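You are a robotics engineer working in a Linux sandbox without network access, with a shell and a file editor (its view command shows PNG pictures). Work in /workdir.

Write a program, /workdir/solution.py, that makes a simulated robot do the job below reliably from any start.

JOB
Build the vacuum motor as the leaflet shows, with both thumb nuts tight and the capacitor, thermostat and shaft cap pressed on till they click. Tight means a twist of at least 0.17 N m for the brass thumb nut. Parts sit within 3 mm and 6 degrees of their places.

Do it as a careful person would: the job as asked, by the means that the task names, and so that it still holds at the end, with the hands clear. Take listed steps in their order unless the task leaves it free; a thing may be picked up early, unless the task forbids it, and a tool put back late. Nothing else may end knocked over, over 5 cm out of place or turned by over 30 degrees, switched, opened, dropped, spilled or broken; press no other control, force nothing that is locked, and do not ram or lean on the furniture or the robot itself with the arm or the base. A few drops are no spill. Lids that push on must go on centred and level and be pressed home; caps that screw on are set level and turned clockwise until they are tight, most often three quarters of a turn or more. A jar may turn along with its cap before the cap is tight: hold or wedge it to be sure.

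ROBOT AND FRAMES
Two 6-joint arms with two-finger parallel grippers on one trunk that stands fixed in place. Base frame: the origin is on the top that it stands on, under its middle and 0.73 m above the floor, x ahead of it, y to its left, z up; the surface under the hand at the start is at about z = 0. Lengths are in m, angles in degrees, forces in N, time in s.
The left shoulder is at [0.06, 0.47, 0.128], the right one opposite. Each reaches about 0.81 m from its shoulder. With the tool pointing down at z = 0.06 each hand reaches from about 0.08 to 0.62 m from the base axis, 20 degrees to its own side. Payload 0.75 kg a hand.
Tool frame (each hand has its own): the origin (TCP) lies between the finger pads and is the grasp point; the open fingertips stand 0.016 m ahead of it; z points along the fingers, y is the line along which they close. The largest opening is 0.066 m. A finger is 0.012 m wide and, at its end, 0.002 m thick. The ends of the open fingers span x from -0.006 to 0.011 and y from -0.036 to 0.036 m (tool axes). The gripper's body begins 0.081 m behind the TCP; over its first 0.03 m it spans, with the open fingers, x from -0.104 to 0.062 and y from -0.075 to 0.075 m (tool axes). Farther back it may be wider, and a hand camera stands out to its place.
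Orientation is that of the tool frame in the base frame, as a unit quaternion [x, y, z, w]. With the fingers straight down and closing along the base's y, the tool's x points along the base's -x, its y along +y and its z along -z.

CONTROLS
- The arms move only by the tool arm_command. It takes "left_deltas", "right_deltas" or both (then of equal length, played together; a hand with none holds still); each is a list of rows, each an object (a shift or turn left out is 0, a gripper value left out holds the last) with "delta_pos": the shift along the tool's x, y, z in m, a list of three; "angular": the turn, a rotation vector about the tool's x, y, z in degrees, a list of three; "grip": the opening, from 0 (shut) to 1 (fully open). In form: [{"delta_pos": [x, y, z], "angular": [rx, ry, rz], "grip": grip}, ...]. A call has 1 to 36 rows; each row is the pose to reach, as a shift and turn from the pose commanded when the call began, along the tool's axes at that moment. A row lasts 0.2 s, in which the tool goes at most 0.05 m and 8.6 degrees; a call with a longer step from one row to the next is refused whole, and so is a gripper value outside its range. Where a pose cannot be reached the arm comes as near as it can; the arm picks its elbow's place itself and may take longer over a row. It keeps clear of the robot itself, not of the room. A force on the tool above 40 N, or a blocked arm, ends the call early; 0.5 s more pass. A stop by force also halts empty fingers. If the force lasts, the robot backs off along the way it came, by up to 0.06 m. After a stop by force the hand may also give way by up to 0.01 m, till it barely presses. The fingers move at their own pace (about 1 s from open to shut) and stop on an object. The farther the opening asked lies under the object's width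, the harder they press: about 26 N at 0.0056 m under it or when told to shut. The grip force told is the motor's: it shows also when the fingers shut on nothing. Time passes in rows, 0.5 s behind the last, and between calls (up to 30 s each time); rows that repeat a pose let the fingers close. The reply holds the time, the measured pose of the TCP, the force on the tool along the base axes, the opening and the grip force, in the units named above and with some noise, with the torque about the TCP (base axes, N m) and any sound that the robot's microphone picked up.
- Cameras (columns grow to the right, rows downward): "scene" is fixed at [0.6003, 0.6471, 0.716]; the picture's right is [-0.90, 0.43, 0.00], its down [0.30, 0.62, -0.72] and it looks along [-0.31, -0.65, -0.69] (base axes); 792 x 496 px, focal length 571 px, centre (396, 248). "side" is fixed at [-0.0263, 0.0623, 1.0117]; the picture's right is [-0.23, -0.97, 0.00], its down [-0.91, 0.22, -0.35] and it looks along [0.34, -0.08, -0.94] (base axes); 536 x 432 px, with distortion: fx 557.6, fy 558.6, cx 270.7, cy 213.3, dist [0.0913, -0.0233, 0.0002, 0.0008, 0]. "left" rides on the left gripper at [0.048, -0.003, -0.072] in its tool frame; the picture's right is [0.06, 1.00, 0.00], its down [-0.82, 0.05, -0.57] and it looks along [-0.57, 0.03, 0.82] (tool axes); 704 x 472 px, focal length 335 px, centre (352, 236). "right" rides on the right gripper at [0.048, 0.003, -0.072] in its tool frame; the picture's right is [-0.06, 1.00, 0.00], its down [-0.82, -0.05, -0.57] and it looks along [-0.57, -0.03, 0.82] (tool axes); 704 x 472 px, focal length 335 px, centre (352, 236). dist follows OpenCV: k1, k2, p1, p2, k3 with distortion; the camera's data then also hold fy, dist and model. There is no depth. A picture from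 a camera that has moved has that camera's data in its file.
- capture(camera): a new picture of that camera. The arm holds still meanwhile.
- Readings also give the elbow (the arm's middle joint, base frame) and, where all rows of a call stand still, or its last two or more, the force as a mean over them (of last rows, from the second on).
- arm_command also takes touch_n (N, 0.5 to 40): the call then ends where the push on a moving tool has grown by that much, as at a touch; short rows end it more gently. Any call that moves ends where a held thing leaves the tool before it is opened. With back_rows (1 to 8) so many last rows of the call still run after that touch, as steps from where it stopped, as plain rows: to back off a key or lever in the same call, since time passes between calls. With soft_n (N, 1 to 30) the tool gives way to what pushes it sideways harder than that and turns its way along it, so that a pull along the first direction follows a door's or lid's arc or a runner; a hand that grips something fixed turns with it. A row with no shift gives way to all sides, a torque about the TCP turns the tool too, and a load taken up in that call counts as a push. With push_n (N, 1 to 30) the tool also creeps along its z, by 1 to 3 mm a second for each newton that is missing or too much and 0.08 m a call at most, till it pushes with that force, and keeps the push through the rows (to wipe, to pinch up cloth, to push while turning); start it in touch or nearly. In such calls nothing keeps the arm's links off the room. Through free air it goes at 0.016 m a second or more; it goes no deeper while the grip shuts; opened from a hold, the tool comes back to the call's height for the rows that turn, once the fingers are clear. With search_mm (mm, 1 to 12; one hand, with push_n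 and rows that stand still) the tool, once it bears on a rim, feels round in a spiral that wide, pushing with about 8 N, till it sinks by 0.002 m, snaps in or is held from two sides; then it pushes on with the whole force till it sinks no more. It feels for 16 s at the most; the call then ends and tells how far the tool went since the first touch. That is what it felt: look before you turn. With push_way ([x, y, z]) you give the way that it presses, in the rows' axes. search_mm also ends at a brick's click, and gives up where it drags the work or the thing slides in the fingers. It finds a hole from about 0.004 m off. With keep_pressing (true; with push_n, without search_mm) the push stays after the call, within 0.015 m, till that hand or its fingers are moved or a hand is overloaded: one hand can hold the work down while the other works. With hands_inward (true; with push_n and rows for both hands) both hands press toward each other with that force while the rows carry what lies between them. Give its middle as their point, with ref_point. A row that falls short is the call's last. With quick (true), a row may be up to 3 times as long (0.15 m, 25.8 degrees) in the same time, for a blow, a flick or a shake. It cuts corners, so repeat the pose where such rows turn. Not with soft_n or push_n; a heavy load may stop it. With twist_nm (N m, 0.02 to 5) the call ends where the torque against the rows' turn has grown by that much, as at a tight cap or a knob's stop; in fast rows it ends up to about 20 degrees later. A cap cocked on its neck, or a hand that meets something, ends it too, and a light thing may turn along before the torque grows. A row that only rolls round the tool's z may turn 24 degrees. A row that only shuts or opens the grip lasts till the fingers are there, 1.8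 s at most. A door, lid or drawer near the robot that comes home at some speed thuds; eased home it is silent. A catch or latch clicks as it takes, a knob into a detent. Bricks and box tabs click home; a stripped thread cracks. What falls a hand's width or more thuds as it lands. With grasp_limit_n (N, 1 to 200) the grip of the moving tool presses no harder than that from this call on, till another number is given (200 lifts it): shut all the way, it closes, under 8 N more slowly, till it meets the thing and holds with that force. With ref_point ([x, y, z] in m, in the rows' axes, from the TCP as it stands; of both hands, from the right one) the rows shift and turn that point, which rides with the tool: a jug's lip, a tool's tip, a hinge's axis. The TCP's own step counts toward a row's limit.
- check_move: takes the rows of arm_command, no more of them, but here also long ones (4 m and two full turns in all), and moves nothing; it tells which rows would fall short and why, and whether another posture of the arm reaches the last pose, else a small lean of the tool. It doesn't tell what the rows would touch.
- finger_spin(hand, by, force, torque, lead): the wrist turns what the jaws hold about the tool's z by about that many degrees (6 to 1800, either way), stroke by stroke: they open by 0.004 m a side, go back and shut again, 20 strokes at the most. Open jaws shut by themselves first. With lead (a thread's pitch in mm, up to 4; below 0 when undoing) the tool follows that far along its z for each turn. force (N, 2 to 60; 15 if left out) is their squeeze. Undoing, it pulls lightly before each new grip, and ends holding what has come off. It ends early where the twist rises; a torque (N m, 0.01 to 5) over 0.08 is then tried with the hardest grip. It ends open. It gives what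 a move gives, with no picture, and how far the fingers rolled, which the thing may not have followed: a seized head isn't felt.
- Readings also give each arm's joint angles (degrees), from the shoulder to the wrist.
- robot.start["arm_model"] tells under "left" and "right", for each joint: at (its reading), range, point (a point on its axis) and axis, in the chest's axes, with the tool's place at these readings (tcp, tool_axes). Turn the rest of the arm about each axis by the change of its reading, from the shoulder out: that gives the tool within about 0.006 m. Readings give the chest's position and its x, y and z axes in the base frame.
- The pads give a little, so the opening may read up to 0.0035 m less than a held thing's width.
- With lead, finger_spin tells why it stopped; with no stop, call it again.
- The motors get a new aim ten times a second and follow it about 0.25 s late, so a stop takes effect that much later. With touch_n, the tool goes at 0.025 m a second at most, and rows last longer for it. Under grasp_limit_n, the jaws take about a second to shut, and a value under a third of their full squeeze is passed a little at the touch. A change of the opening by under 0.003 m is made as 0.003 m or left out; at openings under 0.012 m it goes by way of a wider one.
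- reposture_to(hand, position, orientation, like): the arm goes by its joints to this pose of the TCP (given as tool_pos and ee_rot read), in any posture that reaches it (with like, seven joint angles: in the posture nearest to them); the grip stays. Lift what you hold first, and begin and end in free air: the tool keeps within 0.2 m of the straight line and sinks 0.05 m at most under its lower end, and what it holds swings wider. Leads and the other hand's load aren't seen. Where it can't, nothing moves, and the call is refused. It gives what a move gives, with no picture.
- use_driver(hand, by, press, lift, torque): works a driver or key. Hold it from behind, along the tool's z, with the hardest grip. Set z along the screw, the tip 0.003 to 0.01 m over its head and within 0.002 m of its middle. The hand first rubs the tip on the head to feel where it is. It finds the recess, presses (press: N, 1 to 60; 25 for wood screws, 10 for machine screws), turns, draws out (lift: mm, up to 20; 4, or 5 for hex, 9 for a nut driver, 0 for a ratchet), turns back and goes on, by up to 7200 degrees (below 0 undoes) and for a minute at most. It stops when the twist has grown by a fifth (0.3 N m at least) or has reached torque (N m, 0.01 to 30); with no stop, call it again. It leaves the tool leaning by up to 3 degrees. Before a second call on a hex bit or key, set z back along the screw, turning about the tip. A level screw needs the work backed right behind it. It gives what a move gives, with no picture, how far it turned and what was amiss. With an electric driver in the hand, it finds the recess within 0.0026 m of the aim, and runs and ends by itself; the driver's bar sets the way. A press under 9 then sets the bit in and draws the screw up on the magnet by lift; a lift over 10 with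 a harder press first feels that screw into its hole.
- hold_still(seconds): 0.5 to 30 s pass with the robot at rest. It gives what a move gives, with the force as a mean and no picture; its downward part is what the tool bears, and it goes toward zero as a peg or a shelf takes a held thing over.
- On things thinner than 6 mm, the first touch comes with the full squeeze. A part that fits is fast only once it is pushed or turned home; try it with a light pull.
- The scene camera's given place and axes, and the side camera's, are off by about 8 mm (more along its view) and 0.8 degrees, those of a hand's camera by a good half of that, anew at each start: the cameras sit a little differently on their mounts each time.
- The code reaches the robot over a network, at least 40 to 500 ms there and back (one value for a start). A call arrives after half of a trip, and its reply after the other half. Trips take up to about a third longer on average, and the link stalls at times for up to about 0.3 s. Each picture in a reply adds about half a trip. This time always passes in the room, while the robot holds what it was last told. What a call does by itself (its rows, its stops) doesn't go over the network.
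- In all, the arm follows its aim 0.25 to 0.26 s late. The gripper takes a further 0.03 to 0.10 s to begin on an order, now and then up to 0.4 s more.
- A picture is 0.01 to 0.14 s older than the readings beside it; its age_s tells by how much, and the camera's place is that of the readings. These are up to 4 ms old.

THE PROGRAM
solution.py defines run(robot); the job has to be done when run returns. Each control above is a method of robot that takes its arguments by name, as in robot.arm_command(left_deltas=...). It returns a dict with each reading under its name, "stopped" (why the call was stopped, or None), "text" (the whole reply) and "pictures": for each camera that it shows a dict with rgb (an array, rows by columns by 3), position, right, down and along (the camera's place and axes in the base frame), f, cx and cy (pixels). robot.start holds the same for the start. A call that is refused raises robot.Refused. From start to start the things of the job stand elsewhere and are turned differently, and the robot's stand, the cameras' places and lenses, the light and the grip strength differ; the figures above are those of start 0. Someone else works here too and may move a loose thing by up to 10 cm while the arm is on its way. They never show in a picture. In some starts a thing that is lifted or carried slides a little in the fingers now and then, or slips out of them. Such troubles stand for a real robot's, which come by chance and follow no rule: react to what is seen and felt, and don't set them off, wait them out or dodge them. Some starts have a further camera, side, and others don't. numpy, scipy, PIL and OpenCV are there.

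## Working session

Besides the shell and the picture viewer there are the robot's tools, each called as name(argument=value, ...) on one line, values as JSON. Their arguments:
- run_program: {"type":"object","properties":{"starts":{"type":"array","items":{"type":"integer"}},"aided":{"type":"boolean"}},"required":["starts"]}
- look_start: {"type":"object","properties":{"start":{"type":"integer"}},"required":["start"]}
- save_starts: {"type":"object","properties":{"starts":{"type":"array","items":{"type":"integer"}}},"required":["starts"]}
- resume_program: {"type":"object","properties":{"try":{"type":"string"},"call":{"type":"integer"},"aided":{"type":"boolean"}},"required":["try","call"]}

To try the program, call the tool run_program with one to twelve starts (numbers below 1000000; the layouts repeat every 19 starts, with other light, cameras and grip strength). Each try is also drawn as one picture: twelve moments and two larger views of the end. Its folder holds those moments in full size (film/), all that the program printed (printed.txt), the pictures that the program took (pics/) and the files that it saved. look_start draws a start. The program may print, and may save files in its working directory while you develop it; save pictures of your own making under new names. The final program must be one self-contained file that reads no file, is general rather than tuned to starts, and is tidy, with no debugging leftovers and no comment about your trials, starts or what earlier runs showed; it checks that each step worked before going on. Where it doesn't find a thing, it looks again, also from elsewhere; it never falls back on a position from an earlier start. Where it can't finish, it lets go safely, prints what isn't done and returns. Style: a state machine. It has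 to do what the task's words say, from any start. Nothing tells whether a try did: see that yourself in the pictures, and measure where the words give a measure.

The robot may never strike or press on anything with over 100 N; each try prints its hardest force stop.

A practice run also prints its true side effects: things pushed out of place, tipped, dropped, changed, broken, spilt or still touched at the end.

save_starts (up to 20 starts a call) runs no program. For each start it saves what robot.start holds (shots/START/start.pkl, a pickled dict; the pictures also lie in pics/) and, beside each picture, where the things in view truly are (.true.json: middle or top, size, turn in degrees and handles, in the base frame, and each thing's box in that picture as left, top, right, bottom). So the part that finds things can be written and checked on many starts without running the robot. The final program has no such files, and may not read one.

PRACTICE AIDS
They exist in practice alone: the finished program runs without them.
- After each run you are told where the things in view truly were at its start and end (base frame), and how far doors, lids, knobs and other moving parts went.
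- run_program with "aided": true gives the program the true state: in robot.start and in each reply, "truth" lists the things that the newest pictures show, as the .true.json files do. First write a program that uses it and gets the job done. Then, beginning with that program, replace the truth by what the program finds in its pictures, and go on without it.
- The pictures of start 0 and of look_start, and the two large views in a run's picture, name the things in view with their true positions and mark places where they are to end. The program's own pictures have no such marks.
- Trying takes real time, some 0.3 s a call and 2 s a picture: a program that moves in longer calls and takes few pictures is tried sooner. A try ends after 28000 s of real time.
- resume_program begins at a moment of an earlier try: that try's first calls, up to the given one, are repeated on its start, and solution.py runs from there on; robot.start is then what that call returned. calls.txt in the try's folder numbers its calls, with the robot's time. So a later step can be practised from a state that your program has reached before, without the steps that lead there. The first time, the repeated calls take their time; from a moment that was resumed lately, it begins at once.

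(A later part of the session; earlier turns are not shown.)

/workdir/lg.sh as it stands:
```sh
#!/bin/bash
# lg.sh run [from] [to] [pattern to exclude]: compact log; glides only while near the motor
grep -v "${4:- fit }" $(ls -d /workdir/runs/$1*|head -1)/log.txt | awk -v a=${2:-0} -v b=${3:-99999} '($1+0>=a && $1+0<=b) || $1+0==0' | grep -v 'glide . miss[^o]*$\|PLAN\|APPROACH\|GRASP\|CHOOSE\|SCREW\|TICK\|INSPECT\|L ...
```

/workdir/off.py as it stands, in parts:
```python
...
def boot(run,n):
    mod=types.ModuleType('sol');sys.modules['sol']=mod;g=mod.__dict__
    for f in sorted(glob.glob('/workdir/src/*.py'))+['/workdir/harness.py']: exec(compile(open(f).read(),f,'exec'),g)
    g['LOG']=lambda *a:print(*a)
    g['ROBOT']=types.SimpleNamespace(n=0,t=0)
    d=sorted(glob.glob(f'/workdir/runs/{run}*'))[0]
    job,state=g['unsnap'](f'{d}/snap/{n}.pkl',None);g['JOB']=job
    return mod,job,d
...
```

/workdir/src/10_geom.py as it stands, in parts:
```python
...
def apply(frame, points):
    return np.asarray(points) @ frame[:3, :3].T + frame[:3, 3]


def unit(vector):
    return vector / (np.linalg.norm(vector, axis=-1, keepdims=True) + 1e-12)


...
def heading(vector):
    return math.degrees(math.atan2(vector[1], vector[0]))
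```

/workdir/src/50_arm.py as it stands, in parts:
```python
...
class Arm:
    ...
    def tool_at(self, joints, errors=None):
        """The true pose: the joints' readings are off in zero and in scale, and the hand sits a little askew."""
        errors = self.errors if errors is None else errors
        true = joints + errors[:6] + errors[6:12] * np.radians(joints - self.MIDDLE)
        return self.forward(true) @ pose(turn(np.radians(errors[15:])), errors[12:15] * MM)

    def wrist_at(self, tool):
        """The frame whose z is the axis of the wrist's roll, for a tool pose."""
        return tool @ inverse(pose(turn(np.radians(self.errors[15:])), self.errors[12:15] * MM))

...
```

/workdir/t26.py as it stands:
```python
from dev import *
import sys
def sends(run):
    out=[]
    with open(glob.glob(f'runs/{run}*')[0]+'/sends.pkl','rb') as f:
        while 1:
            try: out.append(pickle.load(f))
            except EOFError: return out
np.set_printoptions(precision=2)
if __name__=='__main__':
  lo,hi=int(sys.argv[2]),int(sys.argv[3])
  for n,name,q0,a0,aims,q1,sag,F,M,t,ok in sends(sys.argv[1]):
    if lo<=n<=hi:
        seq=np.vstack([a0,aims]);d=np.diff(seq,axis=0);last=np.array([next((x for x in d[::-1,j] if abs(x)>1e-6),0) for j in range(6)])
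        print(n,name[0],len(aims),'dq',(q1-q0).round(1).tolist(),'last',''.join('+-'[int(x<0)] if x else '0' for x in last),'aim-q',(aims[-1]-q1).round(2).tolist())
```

run_program(starts=[0,1,3,4,5,6,7,8,9,10,11,12])

```text
start 0: the program ran to its end; ended at 3049 s after 1604 calls; force stops 0; side effects: none; picture: runs/032_start0/film.png
truly, at the start (base frame, m): motor housing middle [0.32, -0.01, 0.092], turned -90.0 degrees; ball bearing middle [0.201, 0.069, 0.006], turned 59.0 degrees; ball bearing middle [0.335, -0.269, 0.018], turned -4.0 degrees; long steel spacer middle [0.164, 0.183, 0.016], turned -170.0 degrees; short nylon spacer middle [0.385, -0.265, 0.022], turned 82.0 degrees; long steel spacer middle [0.225, 0.331, 0.028], turned 29.0 degrees; short nylon spacer middle [0.205, -0.022, 0.008], turned 90.0 degrees; field coil middle [0.38, 0.355, 0.03], turned -152.0 degrees; armature middle [0.347, 0.14, 0.03], turned 137.0 degrees; brush plate middle [0.46, 0.205, 0.029], turned -90.0 degrees; carbon brush middle [0.367, -0.181, 0.021], turned -65.0 degrees; carbon brush middle [0.482, 0.014, 0.021], turned 124.0 degrees; end bracket middle [0.435, -0.16, 0.019], turned -90.0 degrees; cooling fan middle [0.368, -0.362, 0.024], turned 114.0 degrees; brass thumb nut middle [0.44, -0.28, 0.023], turned -44.0 degrees; brass thumb nut middle [0.495, -0.297, 0.023], turned 94.0 degrees
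truly, at the end (base frame, m): motor housing middle [0.323, -0.02, 0.092], turned -93.0 degrees; ball bearing middle [0.324, -0.02, 0.062], turned 57.0 degrees; ball bearing middle [0.336, -0.27, 0.018], turned -4.0 degrees; long steel spacer middle [0.326, 0.019, 0.072], turned 102.0 degrees; short nylon spacer middle [0.321, -0.057, 0.143], turned 112.0 degrees; long steel spacer middle [0.321, -0.058, 0.072], turned 152.0 degrees; short nylon spacer middle [0.326, 0.019, 0.143], turned -114.0 degrees; field coil middle [0.324, -0.02, 0.099], turned 87.0 degrees; armature middle [0.324, -0.02, 0.124], turned -23.0 degrees; brush plate middle [0.323, -0.02, 0.127], turned -94.0 degrees; carbon brush middle [0.291, -0.017, 0.142], turned 86.0 degrees; carbon brush middle [0.355, -0.022, 0.142], turned -94.0 degrees; end bracket middle [0.323, -0.019, 0.159], turned -93.0 degrees; cooling fan middle [0.369, -0.363, 0.024], turned 114.0 degrees; brass thumb nut middle [0.326, 0.018, 0.174], turned 106.0 degrees; brass thumb nut middle [0.496, -0.298, 0.023], turned 94.0 degrees
TROUBLE 272 bearing insert the part does not go in
TROUBLE 318 bearing approach there is no way to the part
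TROUBLE 422 steel spacer approach there is no way to the arm's resting place
TROUBLE 547 steel spacer lower the part sticks on its way down
TROUBLE 1603 thumb nut screw the nut is not between the fingers
TROUBLE 1604 thumb nut recover the way is out of reach
TROUBLE 1604 thumb nut recover there is no way to the arm's resting place
TROUBLE 1604 thumb nut recover there is no way to the arm's resting place
TROUBLE 1604 thumb nut recover there is no way to the arm's resting place
TROUBLE 1604 thumb nut recover there is no way to the arm's resting place
TROUBLE 1604 thumb nut recover there is no way to the arm's resting place
TROUBLE 1604 thumb nut recover there is no way to the arm's resting place
TROUBLE 1604 thumb nut recover there is no way to the arm's resting place
Stopped, since there is no way to the arm's resting place. Not fitted: thumb nut, thumb nut, bearing, fan, shaft cap.
calls 1604 t 3048.7

start 1: the simulator could not run this start; take another

start 3: the simulator could not run this start; take another

start 4: the simulator could not run this start; take another

start 5: the simulator could not run this start; take another

start 6: the program ran to its end; ended at 4722 s after 2520 calls; force stops 0; side effects: none; picture: runs/032_start6/film.png
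truly, at the start (base frame, m): motor housing middle [0.27, 0.09, 0.092], turned -90.0 degrees; ball bearing middle [0.307, 0.337, 0.018], turned 79.0 degrees; ball bearing middle [0.206, -0.084, 0.018], turned -111.0 degrees; long steel spacer middle [0.242, 0.352, 0.028], turned -179.0 degrees; short nylon spacer middle [0.153, 0.107, 0.01], turned -14.0 degrees; long steel spacer middle [0.173, 0.317, 0.028], turned 123.0 degrees; short nylon spacer middle [0.155, -0.007, 0.01], turned -165.0 degrees; field coil middle [0.354, 0.471, 0.026], turned -4.0 degrees; armature middle [0.291, 0.225, 0.031], turned 18.0 degrees; brush plate middle [0.41, 0.305, 0.029], turned -90.0 degrees; carbon brush middle [0.424, 0.006, 0.021], turned -26.0 degrees; carbon brush middle [0.385, -0.113, 0.021], turned 178.0 degrees; end bracket middle [0.417, 0.113, 0.019], turned -82.0 degrees; cooling fan middle [0.286, -0.218, 0.024], turned -34.0 degrees; brass thumb nut middle [0.215, -0.172, 0.023], turned 87.0 degrees; brass thumb nut middle [0.371, -0.237, 0.023], turned -141.0 degrees
truly, at the end (base frame, m): motor housing middle [0.266, 0.084, 0.092], turned -93.0 degrees; ball bearing middle [0.265, 0.083, 0.164], turned 41.0 degrees; ball bearing middle [0.266, 0.084, 0.062], turned -156.0 degrees; long steel spacer middle [0.264, 0.045, 0.072], turned -40.0 degrees; short nylon spacer middle [0.268, 0.122, 0.142], turned -74.0 degrees; long steel spacer middle [0.268, 0.122, 0.072], turned -135.0 degrees; short nylon spacer middle [0.263, 0.045, 0.142], turned 116.0 degrees; field coil middle [0.265, 0.084, 0.099], turned -92.0 degrees; armature middle [0.266, 0.084, 0.124], turned 131.0 degrees; brush plate middle [0.265, 0.083, 0.127], turned -93.0 degrees; carbon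 brush middle [0.234, 0.086, 0.142], turned 87.0 degrees; carbon brush middle [0.297, 0.082, 0.142], turned -93.0 degrees; end bracket middle [0.265, 0.083, 0.159], turned -93.0 degrees; cooling fan middle [0.266, 0.084, 0.182], turned -94.0 degrees; brass thumb nut middle [0.268, 0.122, 0.169], turned 120.0 degrees; brass thumb nut middle [0.264, 0.046, 0.169], turned -88.0 degrees
TROUBLE 348 armature put_down the part is not in the fingers
TROUBLE 406 armature put_down the part is not in the fingers
TROUBLE 1145 thumb nut screw the nut is not between the fingers
TROUBLE 2301 thumb nut screw the nut does not get tight
The motor is built.
calls 2520 t 4721.7

start 7: the simulator could not run this start; take another

start 8: the simulator could not run this start; take another

start 9: the simulator could not run this start; take another

start 10: the simulator could not run this start; take another

start 11: the simulator could not run this start; take another

start 12: the simulator could not run this start; take another
```

```bash
cd /workdir; awk 'NR%6==1' mon.txt | head -50 | tr '\n' ';'; echo; ls runs | grep 032; for d in runs/032_*; do echo $d $(tail -1 $d/log.txt 2>/dev/null| cut -c1-100); done; ls /tmp | head -30
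```

```text
05:22 338 0.32 1;05:28 3669 6.24 25;05:53 3900 22.70 25;06:32 2308 7.84 13;06:38 1020 0.81 5;06:44 1048 0.36 5;06:50 1101 0.44 5;06:56 1076 0.24 5;07:02 1122 0.17 5;07:08 908 0.34 5;07:14 911 0.00 5;07:20 913 0.03 5;07:26 913 0.01 5;07:32 548 0.00 3;07:38 525 0.02 3;07:44 515 0.16 3;07:50 518 0.00 3;07:56 520 0.08 3;08:02 520 0.13 3;08:08 521 0.00 3;08:14 522 0.01 3;08:20 526 0.19 3;08:26 353 0.06 2;
032_start0
032_start1
032_start10
032_start11
032_start12
032_start3
032_start4
032_start5
032_start6
032_start7
032_start8
032_start9
runs/032_start0 1604 3049s REPORT thumb nut cpu832 07:28 390MB
runs/032_start1 54 85s APPROACH thermostat cpu400 06:32 179MB
runs/032_start10 54 96s APPROACH thermostat cpu178 06:33 168MB
runs/032_start11 88 174s RECOVER thermostat cpu465 06:31 190MB
runs/032_start12 92 211s WATCH [-1.3 0.3 18.1] [0. 0.6 0.2] play [0. 0. 0.] [0. 0. 0.] held [ 1. 0.2 -1.4] [ 0.
runs/032_start3 60 104s APPROACH thermostat cpu399 06:31 166MB
runs/032_start4 59 93s RECOVER thermostat cpu187 06:33 178MB
runs/032_start5 82 180s SEARCH thermostat cpu67 05:28 346MB
runs/032_start6 2520 4722s REPORT cpu744 08:25 328MB
runs/032_start7 168 357s GRASP capacitor cpu475 06:30 378MB
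runs/032_start8 67 135s PUT_DOWN thermostat cpu415 06:30 319MB
runs/032_start9 86 207s GRASP thermostat cpu410 06:30 334MB
bash_jobs.1000
bash_tool_31978d37-3d8d-4372-8c18-d889f6c22d8e
heavy0.lock
heavy1.lock
heavy2.lock
```

```bash
cd /workdir && for s in 1 3 4 5 7 8 9 10 11 12; do echo "== $s"; grep -v " fit \|glide\|CHOOSE\|PLAN\|APPROACH\|TICK\|INSPECT\|LOWER\|RELEASE\|CHECK\|WATCH\|INSERT\|GRASP\|BRING" runs/032_start$s/log.txt | sed 's/  */ /g;s/\[ /[/g;s/ \]/]/g;s/ M\[[^]]*\]//' | cut -c1-150 | head -24; done
```

```text
== 1
0 0s SURVEY thermostat cpu2 05:23 146MB
54 85s move left lean 60 (0, 18, 90, 15.6) cost 6.5 [124. 60. 0.]
== 3
0 0s SURVEY thermostat cpu2 05:23 146MB
60 104s move left lean 45 (0, 18, 90, 15.6) cost 4.2 [136. 0. 0.]
== 4
0 0s SURVEY thermostat cpu2 05:23 145MB
59 93s TROUBLE no grasp was found
59 93s RECOVER thermostat cpu187 06:33 178MB
== 5
0 0s SURVEY thermostat cpu2 05:23 146MB
58 96s move left lean -40 (0, 18, 90, 15.6) cost 5.3 [136. 0. 0.]
63 136s seen thermostat q1.44 lead 1.37 n0 at [220.6 455.1 9.1] moved [-0. -2.4 1.7] 1deg tilt 89 
70 147s PUT_DOWN thermostat cpu62 05:27 346MB
79 169s move left lean 10 (0, 18, 90, 15.6) cost 1.9 goal
79 169s TROUBLE there is no way to the part
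79 169s RECOVER thermostat cpu67 05:28 346MB
82 180s SEARCH thermostat cpu67 05:28 346MB
== 7
0 0s SURVEY thermostat cpu2 05:23 145MB
54 82s move left lean -40 (0, 18, 90, 15.6) cost 5.2 [136. 0. 0.]
56 115s seen thermostat q1.11 lead 1.06 n0 at [264.8 259.3 21.4] moved [0.5 0.6 2.1] 1deg tilt 89 
63 124s PUT_DOWN thermostat cpu67 05:26 336MB
70 141s move left lean 10 (0, 18, 90, 15.6) cost 1.8 goal
77 160s seen thermostat q1.31 lead 1.27 n0 at [138.5 -1.3 10.3] moved [0.5 0.2 0.5] 1deg tilt 1 
96 188s shove off [1.2 -0. -0.5] [-0.5 -0. 0.3] F[-2.5, 8.0, 9.1] w15.0 
100 193s CLICK thermostat cpu75 05:27 385MB
101 195s press 12 off [0.7 -0.4 -4.] [-0.1 0.1 0.2] F[-2.3, 6.3, 11.8] w15.0 
102 197s ! arm_command None ['heard: snap']
102 197s press 17 off [0.5 0.1 -4.9] [-0.1 0.2 0.2] F[1.7, -3.9, 18.4] w15.0 ['snap']
106 200s SHOWS l True 0.78 shown 1.00 [-0.2 -0.1 0.] [0.2 0.3 -0.]
107 200s SHOWS r True 0.58 shown 1.00 [0.2 0.1 0.2] [-0.2 0.2 -0.]
107 200s move left lean 50 (0, 19, 0, 20) cost 4.8 [100. 96. 0.]
113 215s seen capacitor q1.80 lead 0.03 n0 at [213.6 368.8 19.4] moved [1.2 0.9 1.] 179deg tilt 90 mark 0.20
113 215s move left lean 110 (0, 19, 0, 20) cost 3.5 [185.6 150. 18.2]
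118 232s seen capacitor q1.66 lead 0.01 n0 at [214.4 368.7 18.6] moved [0.8 -0.1 -0.9] 0deg tilt 89 mark 0.37
125 244s PUT_DOWN capacitor cpu88 05:28 387MB
133 257s move left lean -50 (0, 19, 0, 20) cost 5.3 [100. 96. 0.]
138 270s seen capacitor q1.62 lead -0.02 n0 at [194.5 154.6 19.1] moved [-3.1 -1.1 2.] 1deg tilt 89 mark 0.53
140 277s seen capacitor q1.66 lead 0.06 n1 at [194.5 154.8 19.1] moved [-3.1 -1. 2.] 1deg tilt 90 mark 0.61
142 284s seen capacitor q1.66 lead 0.03 n2 at [194.5 154.8 19.1] moved [-3.1 -1. 2.] 1deg tilt 90 mark 0.68
145 300s seen capacitor q1.62 lead 0.03 n3 at [194.4 154.5 19.] moved [-3.2 -1.2 1.9] 1deg tilt 89 mark 0.77
154 324s PUT_DOWN capacitor cpu112 05:30 401MB
== 8
0 0s SURVEY thermostat cpu2 05:23 146MB
56 85s move left lean 50 (0, 18, 90, 15.6) cost 5.5 [136. 0. 0.]
60 119s seen thermostat q1.61 lead 0.79 n0 at [233.3 247.3 17.9] moved [-0.7 -0.4 -1.7] 1deg tilt 89 
67 135s PUT_DOWN thermostat cpu415 06:30 319MB
== 9
0 0s SURVEY thermostat cpu2 05:23 146MB
60 115s move left lean 100 (0, 18, 90, 15.6) cost 3.3 [136. 11. 7.8]
64 151s seen thermostat q1.47 lead 0.47 n0 at [222.6 355.7 19.2] moved [-0.5 -1.1 0.1] 1deg tilt 90 
71 164s PUT_DOWN thermostat cpu79 05:30 332MB
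79 183s move right lean 60 (0, 18, 90, 15.6) cost 6.2 [364. -36. 12.]
86 207s seen thermostat q1.67 lead 0.76 n0 at [136.7 -2.7 5.6] moved [0.3 -0.3 -1.5] 0deg tilt 89 
== 10
0 0s SURVEY thermostat cpu2 05:23 146MB
54 96s move left lean 60 (0, 18, 90, 15.6) cost 5.1 [124. 60. 0.]
== 11
0 0s SURVEY thermostat cpu2 05:23 146MB
56 102s TROUBLE no grasp was found
56 102s RECOVER thermostat cpu66 05:27 221MB
58 134s SEARCH thermostat cpu66 05:27 221MB
88 174s TROUBLE no grasp was found
88 174s RECOVER thermostat cpu465 06:31 190MB
== 12
0 0s SURVEY thermostat cpu2 05:23 145MB
56 107s move left lean 50 (0, 18, 90, 15.6) cost 4.0 [124. 36. 0.]
61 143s seen thermostat q1.61 lead 1.11 n0 at [187.3 317.3 6.] moved [-0.5 0.4 -1.3] 1deg tilt 89 
68 155s PUT_DOWN thermostat cpu67 05:29 386MB
76 178s move left lean 10 (0, 18, 90, 15.6) cost 2.0 goal
79 184s seen thermostat q1.24 lead 1.18 n0 at [126. 35.1 10.9] moved [1. 1.6 0.9] 1deg tilt 1 
```

```bash
cd /workdir && cat > sm.sh <<'E'
#!/bin/bash
# sm.sh rundir: one line a step: moves, pecks, times
python3 - "$@" <<'P'
import sys,re,glob
for r in sys.argv[1:]:
  for d in sorted(glob.glob(f'/workdir/runs/{r}*')):
    print('==',d.split('/')[-1]);cur=[];t0=0;n0=0;pecks=0
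    for l in open(d+'/log.txt'):
        w=l.split()
        if len(w)<3 or not w[0].isdigit(): print(l.rstrip()[:150]);continue
        n,t=int(w[0]),int(w[1][:-1])
        if w[2]=='move': cur.append(f"{w[3][0]}{w[5]}"+('*' if 'goal' in l else ''))
        elif w[2]=='seen' and ' n0 ' not in l: cur.append('v')
        elif w[2]=='INSERT': cur.append('I');
        elif w[2]=='LOWER': cur.append('L')
        elif w[2]=='WATCH': cur.append('w')
        elif w[2]=='shove': cur.append('s')
        elif w[2]=='press': cur.append('p'+w[3])
        elif w[2]=='CENTRE': cur.append('C')
        elif w[2]=='CHECK' and 'SLID' in l: cur.append('slid')
        elif w[2]=='SHOWS': cur.append('+' if 'True' in l else '-')
        elif w[2]=='TROUBLE': cur.append(f"[{n}!{' '.join(w[3:])[-26:]}]")
        elif w[2]=='!' and 'snap' not in l: cur.append(f"[{n} {' '.join(w[4:])[:60]}]")
        elif w[2] in('TICK_OFF','REPORT'):
            s=' '.join(cur).replace('I w w','I');s=re.sub(r'(?<=[swL]) (?=[swL]\b)','',s)
            print(f"{n0}-{n} {t-t0}s {' '.join(w[3:-3])[:9]}: {s}");cur=[];t0=t;n0=n
    if cur: print(n0,'-',n,' '.join(cur))
P
E
chmod +x sm.sh; ./sm.sh 032_start0 032_start6
```

```text
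== 032_start0
0-115 227s thermosta: l50 r10* I ssL p12 p17 + +
115-185 279s capacitor: l45 v v v l45 v l10* slid I ssL p12 p17 + +
185-422 458s bearing: l50* I ssswswswswws [272!the part does not go in] r40* [318!here is no way to the part] l0 r40* I ssswsssL + +
422-496 150s steel spa: l30* [422!to the arm's resting place] r30* I slid wwLss + -
496-626 239s steel spa: l20* I sLswwwwww [547!art sticks on its way down] l40* I L - +
626-664 71s field coi: l10* I Lsw + +
664-721 111s armature: l100 l50* I I L - +
721-765 77s brush pla: l20* I I I sL + +
765-800 60s brush: r0* slid I Lsw + +
800-854 103s brush: r20 slid r0* I Lsw + +
854-923 142s nylon spa: l-70 l50* I Lsswsw + +
923-953 55s nylon spa: r10* I L + +
953-996 80s end brack: r10* v v v I I sL + +
996-1604 997s thumb nut: r10 l0* I sL C C C C C C C C C C C C C C C C [1603!is not between the fingers] [1604!the way is out of reach] [1604!to the arm's resting place] [1604!to the arm's resting place] [1604!to the arm's resting place] [1604!to the arm's resting place] [1604!to the arm's resting place] [1604!to the arm's resting place] [1604!to the arm's resting place]
== 032_start6
0-107 218s thermosta: l45 l10* I L p12 p17 + +
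107-186 338s capacitor: l45 l100 r-40 l10* I L p12 p17 + +
186-215 62s bearing: l40* I L + +
215-251 68s steel spa: l30* I L - +
251-287 70s steel spa: l30* I L - +
287-326 71s field coi: l0* I sLsw + +
326-515 385s armature: l100 v l100 v [348!part is not in the fingers] l100 [406!part is not in the fingers] l-100 slid r45* r45* slid I s I sL - - +
515-559 67s brush pla: l10* I I I L + +
559-589 66s brush: l10* I L - - +
589-617 51s brush: l30* slid I L - +
617-650 62s nylon spa: l20* I sL + +
650-680 54s nylon spa: l0* I L + +
680-730 96s end brack: l10* v v v I I sL + +
730-925 296s thumb nut: r10 l0* I sL C C + +
925-2396 2577s thumb nut: r10 l0* I ssL C C C [1145!is not between the fingers] C C C C C C C C C C C C C [2301!the nut does not get tight] C + -
2396-2435 65s bearing: l10* I s I sL + +
2435-2465 56s fan: r30* I sL + -
2465-2518 110s shaft cap: r-40 l10* I L + +
2518-2520 10s : 
```

```bash
cd /workdir && W=130 ./lg.sh 032_start6 900 1150 | grep -v CHECK | head -75; W=130 ./lg.sh 032_start6 2200 2400 | tail -42
```

```text
0 0s SURVEY thermostat cpu2 05:23 145MB
902 1872s stroke 1918 tips[-1.5 -1.2 -1.1] w20.5 tw 7 6 8 10 7
908 1880s stroke 2012 tips[-1.3 0.2 -2.1] w20.3 tw 3 7 6 4 2
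914 1889s stroke 2106 tips[-1.1 -0.2 -2.2] w20.5 tw 4 6 4 8 5
920 1900s stroke 2106 tips[-1.2 0.6 -2.7] w20.5 tw 11 9 14 26 29
924 1904s SHOWS l True 0.74 shown 1.00 [-0.3 -0.4 -1.1] [-0.9 -0.4 0.]
925 1904s SHOWS r True 0.68 shown 1.00 [-0.2 0.8 0.3] [-0. -0.5 -0.]
925 1904s move right lean 10 (0, 17, 90, 22) cost 1.3 [136. 0. 0.]
931 1918s seen thumb nut q1.50 lead 0.80 n0 at [372.3 -233.7 22.5] moved [1.2 0.4 -0.] 0deg tilt 0 
938 1930s PUT_DOWN thumb nut cpu620 06:55 402MB
946 1944s move left lean 0 (0, 17, 90, 22) cost 1.5 goal
953 1958s seen thumb nut q1.00 lead 0.50 n0 at [136.4 -1.8 7.9] moved [1. -3.1 -2.6] 0deg tilt 0 
960 1969s BRING thumb nut cpu624 06:56 402MB
963 1980s INSERT thumb nut cpu624 06:56 402MB
965 1980s WATCH [-2. -3.4 19.4] [-0.2 0.2 0.1] play [-0. 0.4 -0.1] [0. 0. 0.3] held [0. 0. 3.] [-0.1 0.5 0.]
966 1984s off [-0.8 0.7 12.] [-0.1 -0.2 0.1] F[1.3, -2.4, 4.2] w20.5 
968 1984s WATCH [-0.2 0.1 11.8] [-0.2 -0.2 0.1] play [0. 0.5 -0.2] [0. 0. 0.3] held [0.1 0. 2.9] [-0.1 0.6 0.]
969 1988s off [-0.8 -2.1 2.9] [-0.2 0. 0.] F[3.6, -7.6, 3.6] w20.5 
970 1990s off [-0.3 -1.9 0.2] [-0.1 -0.4 -0.2] F[-1.9, 1.3, 7.0] w20.5 
971 1991s shove off [0.1 -1.8 -0.] [0. -0.4 -0.2] F[-4.4, 4.7, 4.5] w20.5 
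972 1992s off [-0.9 -0.2 12.3] [0.1 -0.3 -0.2] F[-6.2, 11.2, -7.0] w20.5 
973 1994s off [-0.3 0.2 5.8] [-0.1 -0.2 -0.1] F[0.8, -0.5, 3.1] w20.5 
974 1996s off [0.1 0.8 -1.8] [0. -0. -0.2] F[1.8, -2.2, 3.7] w20.5 
975 1997s shove off [-0.3 1.4 -6.9] [-0. 0.2 -0.1] F[1.2, -1.9, 2.9] w20.5 
976 1998s off [-0.2 1.5 -6.9] [0.1 -0.2 -0.1] F[8.1, -15.0, 5.1] w20.5 
976 1998s CENTRE thumb nut cpu629 06:57 402MB
979 2002s off [-6.3 0.1 -9.9] [-0.1 1.3 -0.1] F[4.4, -9.3, -0.2] w27.6 
984 2008s stroke 74 tips[-2.6 3.1 -0.6] w20.3 tw 7 3 4 4
989 2016s stroke 148 tips[-2.3 0.2 -1.4] w20.8 tw 8 6 2 6
994 2023s stroke 222 tips[-2.6 -0.3 -0.8] w20.3 tw 2 9 1 7
999 2030s stroke 296 tips[-3.1 -0. -0.1] w20.3 tw 6 8 7 6
1004 2037s stroke 370 tips[-3. -1.8 -0.9] w20.8 tw 6 4 0 5
1009 2045s stroke 444 tips[-3.2 -2.4 -0.4] w20.8 tw 4 9 6 6
1014 2052s stroke 518 tips[-3.7 -1.7 0.9] w20.5 tw 2 4 3 5
1019 2059s stroke 592 tips[-2.9 -2.4 2.8] w20.3 tw 4 2 4 4
1024 2066s stroke 666 tips[-2.6 -2.8 2.9] w20.8 tw 1 5 5 4
1029 2073s stroke 740 tips[-2.4 -3.1 2.8] w20.5 tw 3 2 4 -1
1034 2080s stroke 814 tips[-2.7 -2.7 2.8] w20.8 tw 3 4 7 5
1039 2087s stroke 888 tips[-2.9 -2.4 2.7] w20.3 tw 5 4 3 5
1044 2094s stroke 962 tips[-3.1 -1.9 3.1] w20.8 tw 3 4 8 3
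1044 2094s CENTRE thumb nut cpu629 07:00 402MB
1047 2098s off [-1.6 2.1 -5.9] [0.4 0.2 -57.6] F[-6.0, 12.0, 0.7] w28.6 
1053 2107s stroke 1051 tips[1.9 -8.5 3.2] w20.5 tw 2 8 10 11 12
1053 2107s CENTRE thumb nut cpu629 07:00 402MB
1056 2111s off [-2. 5.7 -11.5] [0.3 0.6 -64.3] F[2.9, -5.2, 1.8] w27.6 
1058 2115s stroke 1055 tips[-2.8 1.2 -2.] w20.3 tw 3
1060 2118s stroke 1059 tips[-3.2 2.1 -2.4] w19.8 tw -3
1062 2121s stroke 1063 tips[-2.3 1.6 -1.5] w19.8 tw -4
1064 2124s stroke 1067 tips[-2. 1.5 -2.1] w19.8 tw -1
1066 2126s stroke 1071 tips[-2. 1.3 -2.3] w19.8 tw -0
1068 2129s stroke 1075 tips[-2. 1.4 -2.3] w19.5 tw 3
1070 2132s stroke 1079 tips[-1.9 1.5 -2.4] w19.5 tw 3
1072 2135s stroke 1083 tips[-2. 1.6 -2.6] w19.5 tw 5
1074 2138s stroke 1087 tips[-2.1 1.7 -2.7] w19.5 tw -1
1076 2140s stroke 1091 tips[-2.2 2. -2.7] w19.2 tw -1
1078 2143s stroke 1095 tips[-2.4 2.2 -2.7] w19.2 tw -0
1080 2146s stroke 1099 tips[-2. 1.6 -2.6] w19.8 tw 6
1082 2149s stroke 1103 tips[-1.9 1.7 -2.6] w19.8 tw 5
1084 2152s stroke 1107 tips[-1.8 1.7 -2.6] w19.8 tw 3
1086 2154s stroke 1111 tips[-1.7 1.9 -2.6] w19.8 tw 2
1088 2157s stroke 1115 tips[-1.7 2.2 -2.5] w19.8 tw 1
1090 2160s stroke 1119 tips[-1.8 2.6 -2.6] w19.5 tw -0
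1092 2163s stroke 1123 tips[-2.1 3.3 -2.4] w19.2 tw 1
1094 2166s stroke 1127 tips[-2.1 3. -2.] w19.5 tw 8
1096 2169s stroke 1131 tips[-2. 3.2 -2.] w19.0 tw 7
1098 2171s stroke 1135 tips[-1.9 3.2 -1.9] w19.0 tw 1
1100 2174s stroke 1139 tips[-1.8 3.3 -1.8] w19.0 tw 2
1102 2177s stroke 1143 tips[-1.5 3.1 -1.8] w19.0 tw 2
1104 2180s stroke 1147 tips[-1.5 2.5 -2.7] w19.2 tw 1
1106 2183s stroke 1151 tips[-1.6 2.8 -1.7] w19.0 tw 1
1108 2185s stroke 1155 tips[-1.6 2.7 -0.7] w19.0 tw 4
1110 2188s stroke 1159 tips[-1.6 2.7 -0.7] w19.0 tw 6
1112 2191s stroke 1163 tips[-1.5 2.8 -0.8] w19.0 tw 11
1114 2195s stroke 1167 tips[-1.2 3.1 -0.7] w18.7 tw 0
1116 2198s stroke 1171 tips[-1.3 2.3 -2.2] w19.2 tw 3
2241 4207s stroke 2884 tips[0.7 0.7 2.8] w20.3 tw 20
2243 4210s stroke 2888 tips[0.9 0.4 2.8] w20.3 tw 14
2245 4214s stroke 2892 tips[0.9 0.7 1.5] w20.3 tw 21
2247 4218s stroke 2896 tips[0.8 0.7 1.6] w20.3 tw 17
2249 4222s stroke 2900 tips[0.7 0.6 1.6] w20.3 tw 17
2251 4225s stroke 2904 tips[0.7 0.6 1.6] w20.3 tw 22
2253 4229s stroke 2908 tips[0.8 0.7 1.6] w20.3 tw 21
2255 4234s stroke 2912 tips[0.7 1. 1.7] w20.3 tw 20
2257 4238s stroke 2916 tips[0.7 1. 1.7] w20.3 tw 16
2259 4242s stroke 2920 tips[0.7 1. 1.7] w20.3 tw 17
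2261 4246s stroke 2924 tips[1.1 0.1 1.7] w20.3 tw 19
2263 4250s stroke 2928 tips[1.1 0.1 1.8] w20.3 tw 18
2265 4255s stroke 2932 tips[0.9 0.4 1.8] w20.3 tw 19
2267 4258s stroke 2936 tips[0.9 0.6 1.9] w20.3 tw 16
2269 4263s stroke 2940 tips[0.8 0.7 1.9] w20.3 tw 19
2271 4267s stroke 2944 tips[0.7 1.1 2.] w20.3 tw 15
2273 4271s stroke 2948 tips[0.8 0.9 2.] w20.3 tw 15
2275 4276s stroke 2952 tips[0.8 1.1 2.1] w20.3 tw 17
2277 4280s stroke 2956 tips[0.7 1.3 2.2] w20.3 tw 15
2279 4284s stroke 2960 tips[0.7 1.3 2.1] w20.3 tw 16
2281 4288s stroke 2964 tips[0.7 1.3 2.1] w20.3 tw 19
2283 4291s stroke 2968 tips[0.7 1.3 2.1] w20.3 tw 19
2285 4295s stroke 2972 tips[0.6 1.5 2.1] w20.3 tw 22
2287 4299s stroke 2976 tips[0.6 1.6 2.1] w20.3 tw 19
2289 4303s stroke 2980 tips[0.6 1.6 2.1] w20.3 tw 15
2291 4306s stroke 2984 tips[0.6 1.6 2.] w20.3 tw 21
2293 4310s stroke 2988 tips[0.6 1.6 2.] w20.3 tw 20
2295 4314s stroke 2992 tips[0.5 1.7 2.] w20.3 tw 18
2297 4317s stroke 2996 tips[0.5 1.7 2.] w20.3 tw 15
2299 4321s stroke 3000 tips[0.5 1.6 2.] w20.3 tw 16
2301 4325s TROUBLE the nut does not get tight
2301 4325s RECOVER thumb nut cpu677 08:18 223MB
2306 4335s SEARCH thumb nut cpu677 08:18 223MB
2371 4421s REVISIT thumb nut cpu706 08:19 217MB
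2373 4442s CENTRE thumb nut cpu707 08:19 227MB
2376 4447s off [-2.4 0.5 -12.4] [-0. 0.2 0.4] F[7.7, -16.2, 3.7] w28.1 
2387 4468s stroke 89 tips[0.5 -0.1 0.3] w20.5 tw 16 15 28 20 20 6 29 22 18 11 14
2391 4478s stroke 89 tips[-1.2 1.8 0.4] w20.3 tw 20 13 32
2395 4481s SHOWS l True 0.69 shown 1.00 [0.4 1.3 -1.1] [0. -0. 0.]
2396 4481s SHOWS r no motor 0.00 shown 0.00
2396 4481s move left lean 10 (0, 9, 90, 26) cost 1.9 goal
2400 4490s seen bearing q1.64 lead 1.61 n0 at [307.1 336.9 16.6] moved [1.4 -2.2 -0.9] 1deg tilt 1 
```

```bash
cd /workdir && cat > t35.py <<'E'
from off import *
from t26 import sends
import sys
run,n0,lo,hi=sys.argv[1],*map(int,sys.argv[2:5])
m,job,d=boot(run,n0);a=job.carry.arm;G=job.carry.goal
np.set_printoptions(precision=1,suppress=True)
rad=m.unit((G[:3,3]-a.shoulder)*[1,1,0]);B=np.array([rad,np.cross(m.Z,rad),m.Z])
print('errors',a.errors[12:],'sweep',job.sweep)
for n,name,q0,a0,aims,q1,sag,F,M,t,ok in sends(run):
    if lo<=n<=hi:
        tip=lambda q:B@(m.apply(a.wrist_at(a.tool_at(q)),[0,0,.017])-G[:3,3])*1e3
        T=a.tool_at(q1);w=a.wrist_at(T)
        print(n,len(aims),'rtz',tip(q1),'aim',tip(aims[-1]-a.SAG),'lean',np.degrees(B@w[:3,2])[:2],f'x@{m.heading(B@T[:3,0]):.0f}','defl',np.round(aims[-1]-a.SAG-q1,2).tolist())
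E
python3 t35.py 032_start6 979 976 1012 | cut -c1-150; python3 t35.py 032_start6 979 1040 1058 | cut -c1-150
```

```text
errors [ 2.  -0.2  0.1 -0.   0.1  0.1] sweep [np.float64(-13.600004812550752), np.float64(60.39999518744925)]
976 3 rtz [4.3 1.1 2.3] aim [2.4 0.8 5.3] lean [0.7 0.3] x@173 defl [0.02, -0.72, 0.55, -0.11, -0.17, -0.03]
977 1 rtz [4.3 1.1 2.3] aim [3.9 0.8 3.9] lean [0.7 0.3] x@173 defl [-0.06, -0.23, 0.06, 0.07, 0.02, -0.11]
978 1 rtz [4.2 0.7 2.4] aim [3.9 0.8 3.9] lean [0.7 0.3] x@173 defl [-0.01, -0.21, 0.05, 0.07, 0.01, -0.06]
979 4 rtz [-1.7  0.5 -0.8] aim [-3.6 -0.8  4.1] lean [-0.8  0.2] x@173 defl [-0.08, -0.99, 0.6, -0.16, -0.28, -0.14]
980 3 rtz [-2.4  1.3 -0.7] aim [-3.6 -0.8  4.1] lean [-0.9 -0. ] x@-172 defl [-0.29, -0.93, 0.52, 0.06, -0.37, -2.25]
981 2 rtz [-2.4  1.9 -0.7] aim [-3.6 -0.8  4.1] lean [-0.8 -0. ] x@170 defl [-0.36, -0.82, 0.35, 0.06, -0.19, 0.42]
982 2 rtz [-2.8  2.7 -0.8] aim [-3.6 -0.8  4.1] lean [-0.8  0. ] x@149 defl [-0.42, -0.77, 0.25, -0.01, -0.19, 0.27]
983 2 rtz [-2.4  3.6 -0.7] aim [-3.6 -0.8  4.1] lean [-0.8  0. ] x@128 defl [-0.53, -0.82, 0.35, -0.0, -0.17, 0.46]
984 2 rtz [-2.2  3.4 -0.6] aim [-3.6 -0.8  4.1] lean [-0.6  0. ] x@117 defl [-0.51, -0.74, 0.26, -0.01, -0.02, 0.45]
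985 6 rtz [-2.4  0.2 -1.5] aim [-3.6 -0.8  4.1] lean [-0.8 -0.1] x@-170 defl [-0.17, -0.78, 0.14, 0.1, 0.02, -0.39]
986 2 rtz [-2.4  0.7 -1.6] aim [-3.6 -0.8  4.1] lean [-0.7  0. ] x@170 defl [-0.19, -0.72, 0.04, 0.01, 0.14, 0.5]
987 2 rtz [-2.5  0.8 -1.4] aim [-3.6 -0.8  4.1] lean [-0.7 -0. ] x@150 defl [-0.23, -0.72, 0.07, 0.08, 0.09, 0.4]
988 2 rtz [-2.6  0.6 -1.3] aim [-3.6 -0.8  4.1] lean [-0.8 -0.1] x@129 defl [-0.23, -0.75, 0.14, 0.12, -0.01, 0.44]
989 2 rtz [-2.3  0.5 -1.4] aim [-3.6 -0.8  4.1] lean [-0.6  0.1] x@116 defl [-0.16, -0.72, 0.07, -0.01, 0.15, 0.29]
990 6 rtz [-2.7 -0.9 -0.7] aim [-3.6 -0.8  4.1] lean [-0.7  0.1] x@-171 defl [0.04, -0.7, 0.18, -0.06, -0.07, -0.53]
991 2 rtz [-2.8 -0.6 -0.6] aim [-3.6 -0.8  4.1] lean [-0.9 -0.1] x@169 defl [-0.07, -0.81, 0.37, 0.11, -0.3, 0.27]
992 2 rtz [-2.9 -0.2 -0.7] aim [-3.6 -0.8  4.1] lean [-0.7 -0. ] x@149 defl [-0.1, -0.63, 0.06, 0.06, 0.01, 0.57]
993 6 rtz [-2.7 -0.1 -0.7] aim [-3.6 -0.8  4.1] lean [-0.8 -0.1] x@129 defl [-0.14, -0.72, 0.2, 0.13, -0.1, 0.19]
994 2 rtz [-2.6  0.  -0.8] aim [-3.6 -0.8  4.1] lean [-0.6  0.1] x@116 defl [-0.1, -0.64, 0.06, -0.01, 0.08, 0.35]
995 6 rtz [-3.1 -1.3 -0.5] aim [-3.6 -0.8  4.1] lean [-0.8  0. ] x@-170 defl [0.06, -0.68, 0.18, 0.02, -0.19, -0.26]
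996 2 rtz [-3.3 -0.9 -0.4] aim [-3.6 -0.8  4.1] lean [-0.8 -0. ] x@170 defl [-0.02, -0.6, 0.08, 0.07, -0.12, 0.37]
997 2 rtz [-3.2  0.1 -0.3] aim [-3.6 -0.8  4.1] lean [-0.7 -0. ] x@149 defl [-0.14, -0.56, 0.03, 0.07, -0.03, 0.05]
998 2 rtz [-3.3  0.4 -0.1] aim [-3.6 -0.8  4.1] lean [-0.8 -0.1] x@130 defl [-0.21, -0.58, 0.1, 0.13, -0.14, 0.36]
999 2 rtz [-3.   0.3 -0.1] aim [-3.6 -0.8  4.1] lean [-0.6  0.1] x@116 defl [-0.14, -0.55, 0.05, -0.01, -0.01, 0.31]
1000 6 rtz [-2.9 -1.7 -0.9] aim [-3.6 -0.8  4.1] lean [-0.7 -0.1] x@-171 defl [0.02, -0.61, -0.0, 0.19, 0.07, -0.66]
1001 2 rtz [-3.4 -1.4 -0.8] aim [-3.6 -0.8  4.1] lean [-0.7  0. ] x@169 defl [0.07, -0.51, -0.14, 0.01, 0.1, 0.41]
1002 2 rtz [-3.3 -1.5 -0.9] aim [-3.6 -0.8  4.1] lean [-0.8 -0.1] x@148 defl [0.04, -0.63, 0.02, 0.1, -0.06, 0.06]
1003 2 rtz [-3.3 -1.4 -0.9] aim [-3.6 -0.8  4.1] lean [-0.8 -0.1] x@127 defl [0.02, -0.6, -0.02, 0.11, 0.0, 0.39]
1004 2 rtz [-3.2 -1.4 -0.9] aim [-3.6 -0.8  4.1] lean [-0.8 -0.1] x@116 defl [0.03, -0.62, 0.0, 0.11, -0.0, 0.38]
1005 6 rtz [-3.7 -2.4 -0.3] aim [-3.6 -0.8  4.1] lean [-0.8 -0.1] x@-171 defl [0.12, -0.58, 0.06, 0.17, -0.18, -0.81]
1006 2 rtz [-3.7 -2.2 -0.4] aim [-3.6 -0.8  4.1] lean [-0.8 -0. ] x@169 defl [0.14, -0.53, -0.03, 0.06, -0.09, 0.35]
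1007 2 rtz [-3.7 -1.9 -0.3] aim [-3.6 -0.8  4.1] lean [-0.9 -0.1] x@148 defl [0.07, -0.64, 0.16, 0.13, -0.29, 0.28]
1008 6 rtz [-3.3 -1.9 -0.5] aim [-3.6 -0.8  4.1] lean [-0.7 -0.1] x@129 defl [0.09, -0.5, -0.1, 0.12, 0.09, 0.38]
1009 2 rtz [-3.4 -2.  -0.4] aim [-3.6 -0.8  4.1] lean [-0.8 -0.1] x@116 defl [0.09, -0.56, 0.01, 0.12, -0.07, 0.7]
1010 6 rtz [-4.3 -3.   1.1] aim [-3.6 -0.8  4.1] lean [-0.9 -0. ] x@-171 defl [0.23, -0.5, 0.2, 0.09, -0.48, -0.45]
1011 2 rtz [-4.3 -2.5  1. ] aim [-3.6 -0.8  4.1] lean [-0.9 -0.1] x@169 defl [0.15, -0.49, 0.16, 0.12, -0.43, 0.16]
1012 2 rtz [-4.2 -1.9  0.7] aim [-3.6 -0.8  4.1] lean [-0.8 -0.1] x@148 defl [0.09, -0.43, 0.01, 0.1, -0.25, 0.42]
errors [ 2.  -0.2  0.1 -0.   0.1  0.1] sweep [np.float64(-13.600004812550752), np.float64(60.39999518744925)]
1040 6 rtz [-3.8 -2.6  3.2] aim [-3.6 -0.8  4.1] lean [-0.5 -0. ] x@-171 defl [0.2, -0.27, 0.25, 0.06, -0.34, -0.22]
1041 2 rtz [-3.9 -2.2  3.2] aim [-3.6 -0.8  4.1] lean [-0.6  0.1] x@169 defl [0.2, -0.33, 0.34, -0.05, -0.46, 0.57]
1042 2 rtz [-3.8 -1.9  3.1] aim [-3.6 -0.8  4.1] lean [-0.5  0.1] x@148 defl [0.15, -0.25, 0.2, -0.01, -0.29, 0.19]
1043 2 rtz [-3.5 -1.7  3.1] aim [-3.6 -0.8  4.1] lean [-0.3  0.1] x@127 defl [0.14, -0.18, 0.09, -0.06, -0.09, 0.29]
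1044 2 rtz [-3.3 -1.5  3.1] aim [-3.6 -0.8  4.1] lean [-0.3  0.2] x@116 defl [0.15, -0.2, 0.13, -0.13, -0.09, 0.09]
1045 1 rtz [-3.4 -1.5  3.1] aim [-2.5 -2.2  5.3] lean [-0.3  0.2] x@116 defl [-0.08, -0.32, 0.08, -0.0, -0.4, -0.13]
1046 1 rtz [-3.4 -2.   3.3] aim [-2.5 -2.2  5.3] lean [-0.3  0.1] x@116 defl [-0.08, -0.32, 0.12, 0.11, -0.44, -0.12]
1047 4 rtz [ 0.6 -1.7  3.3] aim [ 4.   1.2 -0.4] lean [ 0.3 -0. ] x@115 defl [0.25, 0.53, -0.12, 0.23, -0.68, -0.02]
1048 6 rtz [ 3.  -0.7  3.4] aim [ 4.   1.2 -0.4] lean [0.8 0.4] x@-163 defl [0.31, 0.45, 0.02, -0.16, -0.21, -0.21]
1049 2 rtz [ 3.4 -2.9  3.2] aim [ 4.   1.2 -0.4] lean [0.8 0.1] x@177 defl [0.46, 0.37, 0.1, 0.08, -0.19, 0.33]
1050 2 rtz [ 3.  -4.9  3.4] aim [ 4.   1.2 -0.4] lean [ 0.7 -0.2] x@156 defl [0.58, 0.34, 0.19, 0.35, -0.39, 0.64]
1051 2 rtz [ 1.8 -7.   3.2] aim [ 4.   1.2 -0.4] lean [ 0.3 -0.3] x@136 defl [0.78, 0.28, 0.24, 0.47, -0.75, 0.94]
1052 6 rtz [ 0.9 -8.   3.2] aim [ 4.   1.2 -0.4] lean [ 0.2 -0.2] x@118 defl [0.97, 0.36, 0.12, 0.35, -0.87, 0.72]
1053 6 rtz [ 0.8 -8.6  3.2] aim [ 4.   1.2 -0.4] lean [ 0.1 -0.4] x@108 defl [0.95, 0.35, 0.13, 0.56, -0.88, 0.68]
1054 1 rtz [ 0.6 -8.9  3.2] aim [ 1.3 -7.9  2.8] lean [ 0.1 -0.4] x@109 defl [0.06, -0.09, 0.23, 0.12, -0.41, 0.06]
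1055 1 rtz [ 0.7 -8.4  3.2] aim [ 1.3 -7.9  2.8] lean [ 0.  -0.3] x@109 defl [0.06, -0.2, 0.4, 0.0, -0.58, 0.06]
1056 5 rtz [ 0.3  1.8 -2.3] aim [-0.5  2.8 -3.8] lean [-0.1  0.1] x@109 defl [-0.0, 0.0, 0.29, 0.28, -0.09, -0.12]
1057 3 rtz [-2.9  1.4 -2. ] aim [-0.5  2.8 -3.8] lean [-1.   0.2] x@110 defl [0.11, -0.06, 0.43, 0.15, -1.09, -0.51]
1058 6 rtz [-2.7  1.5 -2. ] aim [-0.5  2.8 -3.8] lean [-0.9  0.3] x@107 defl [0.11, -0.0, 0.35, 0.11, -0.94, -0.15]
```

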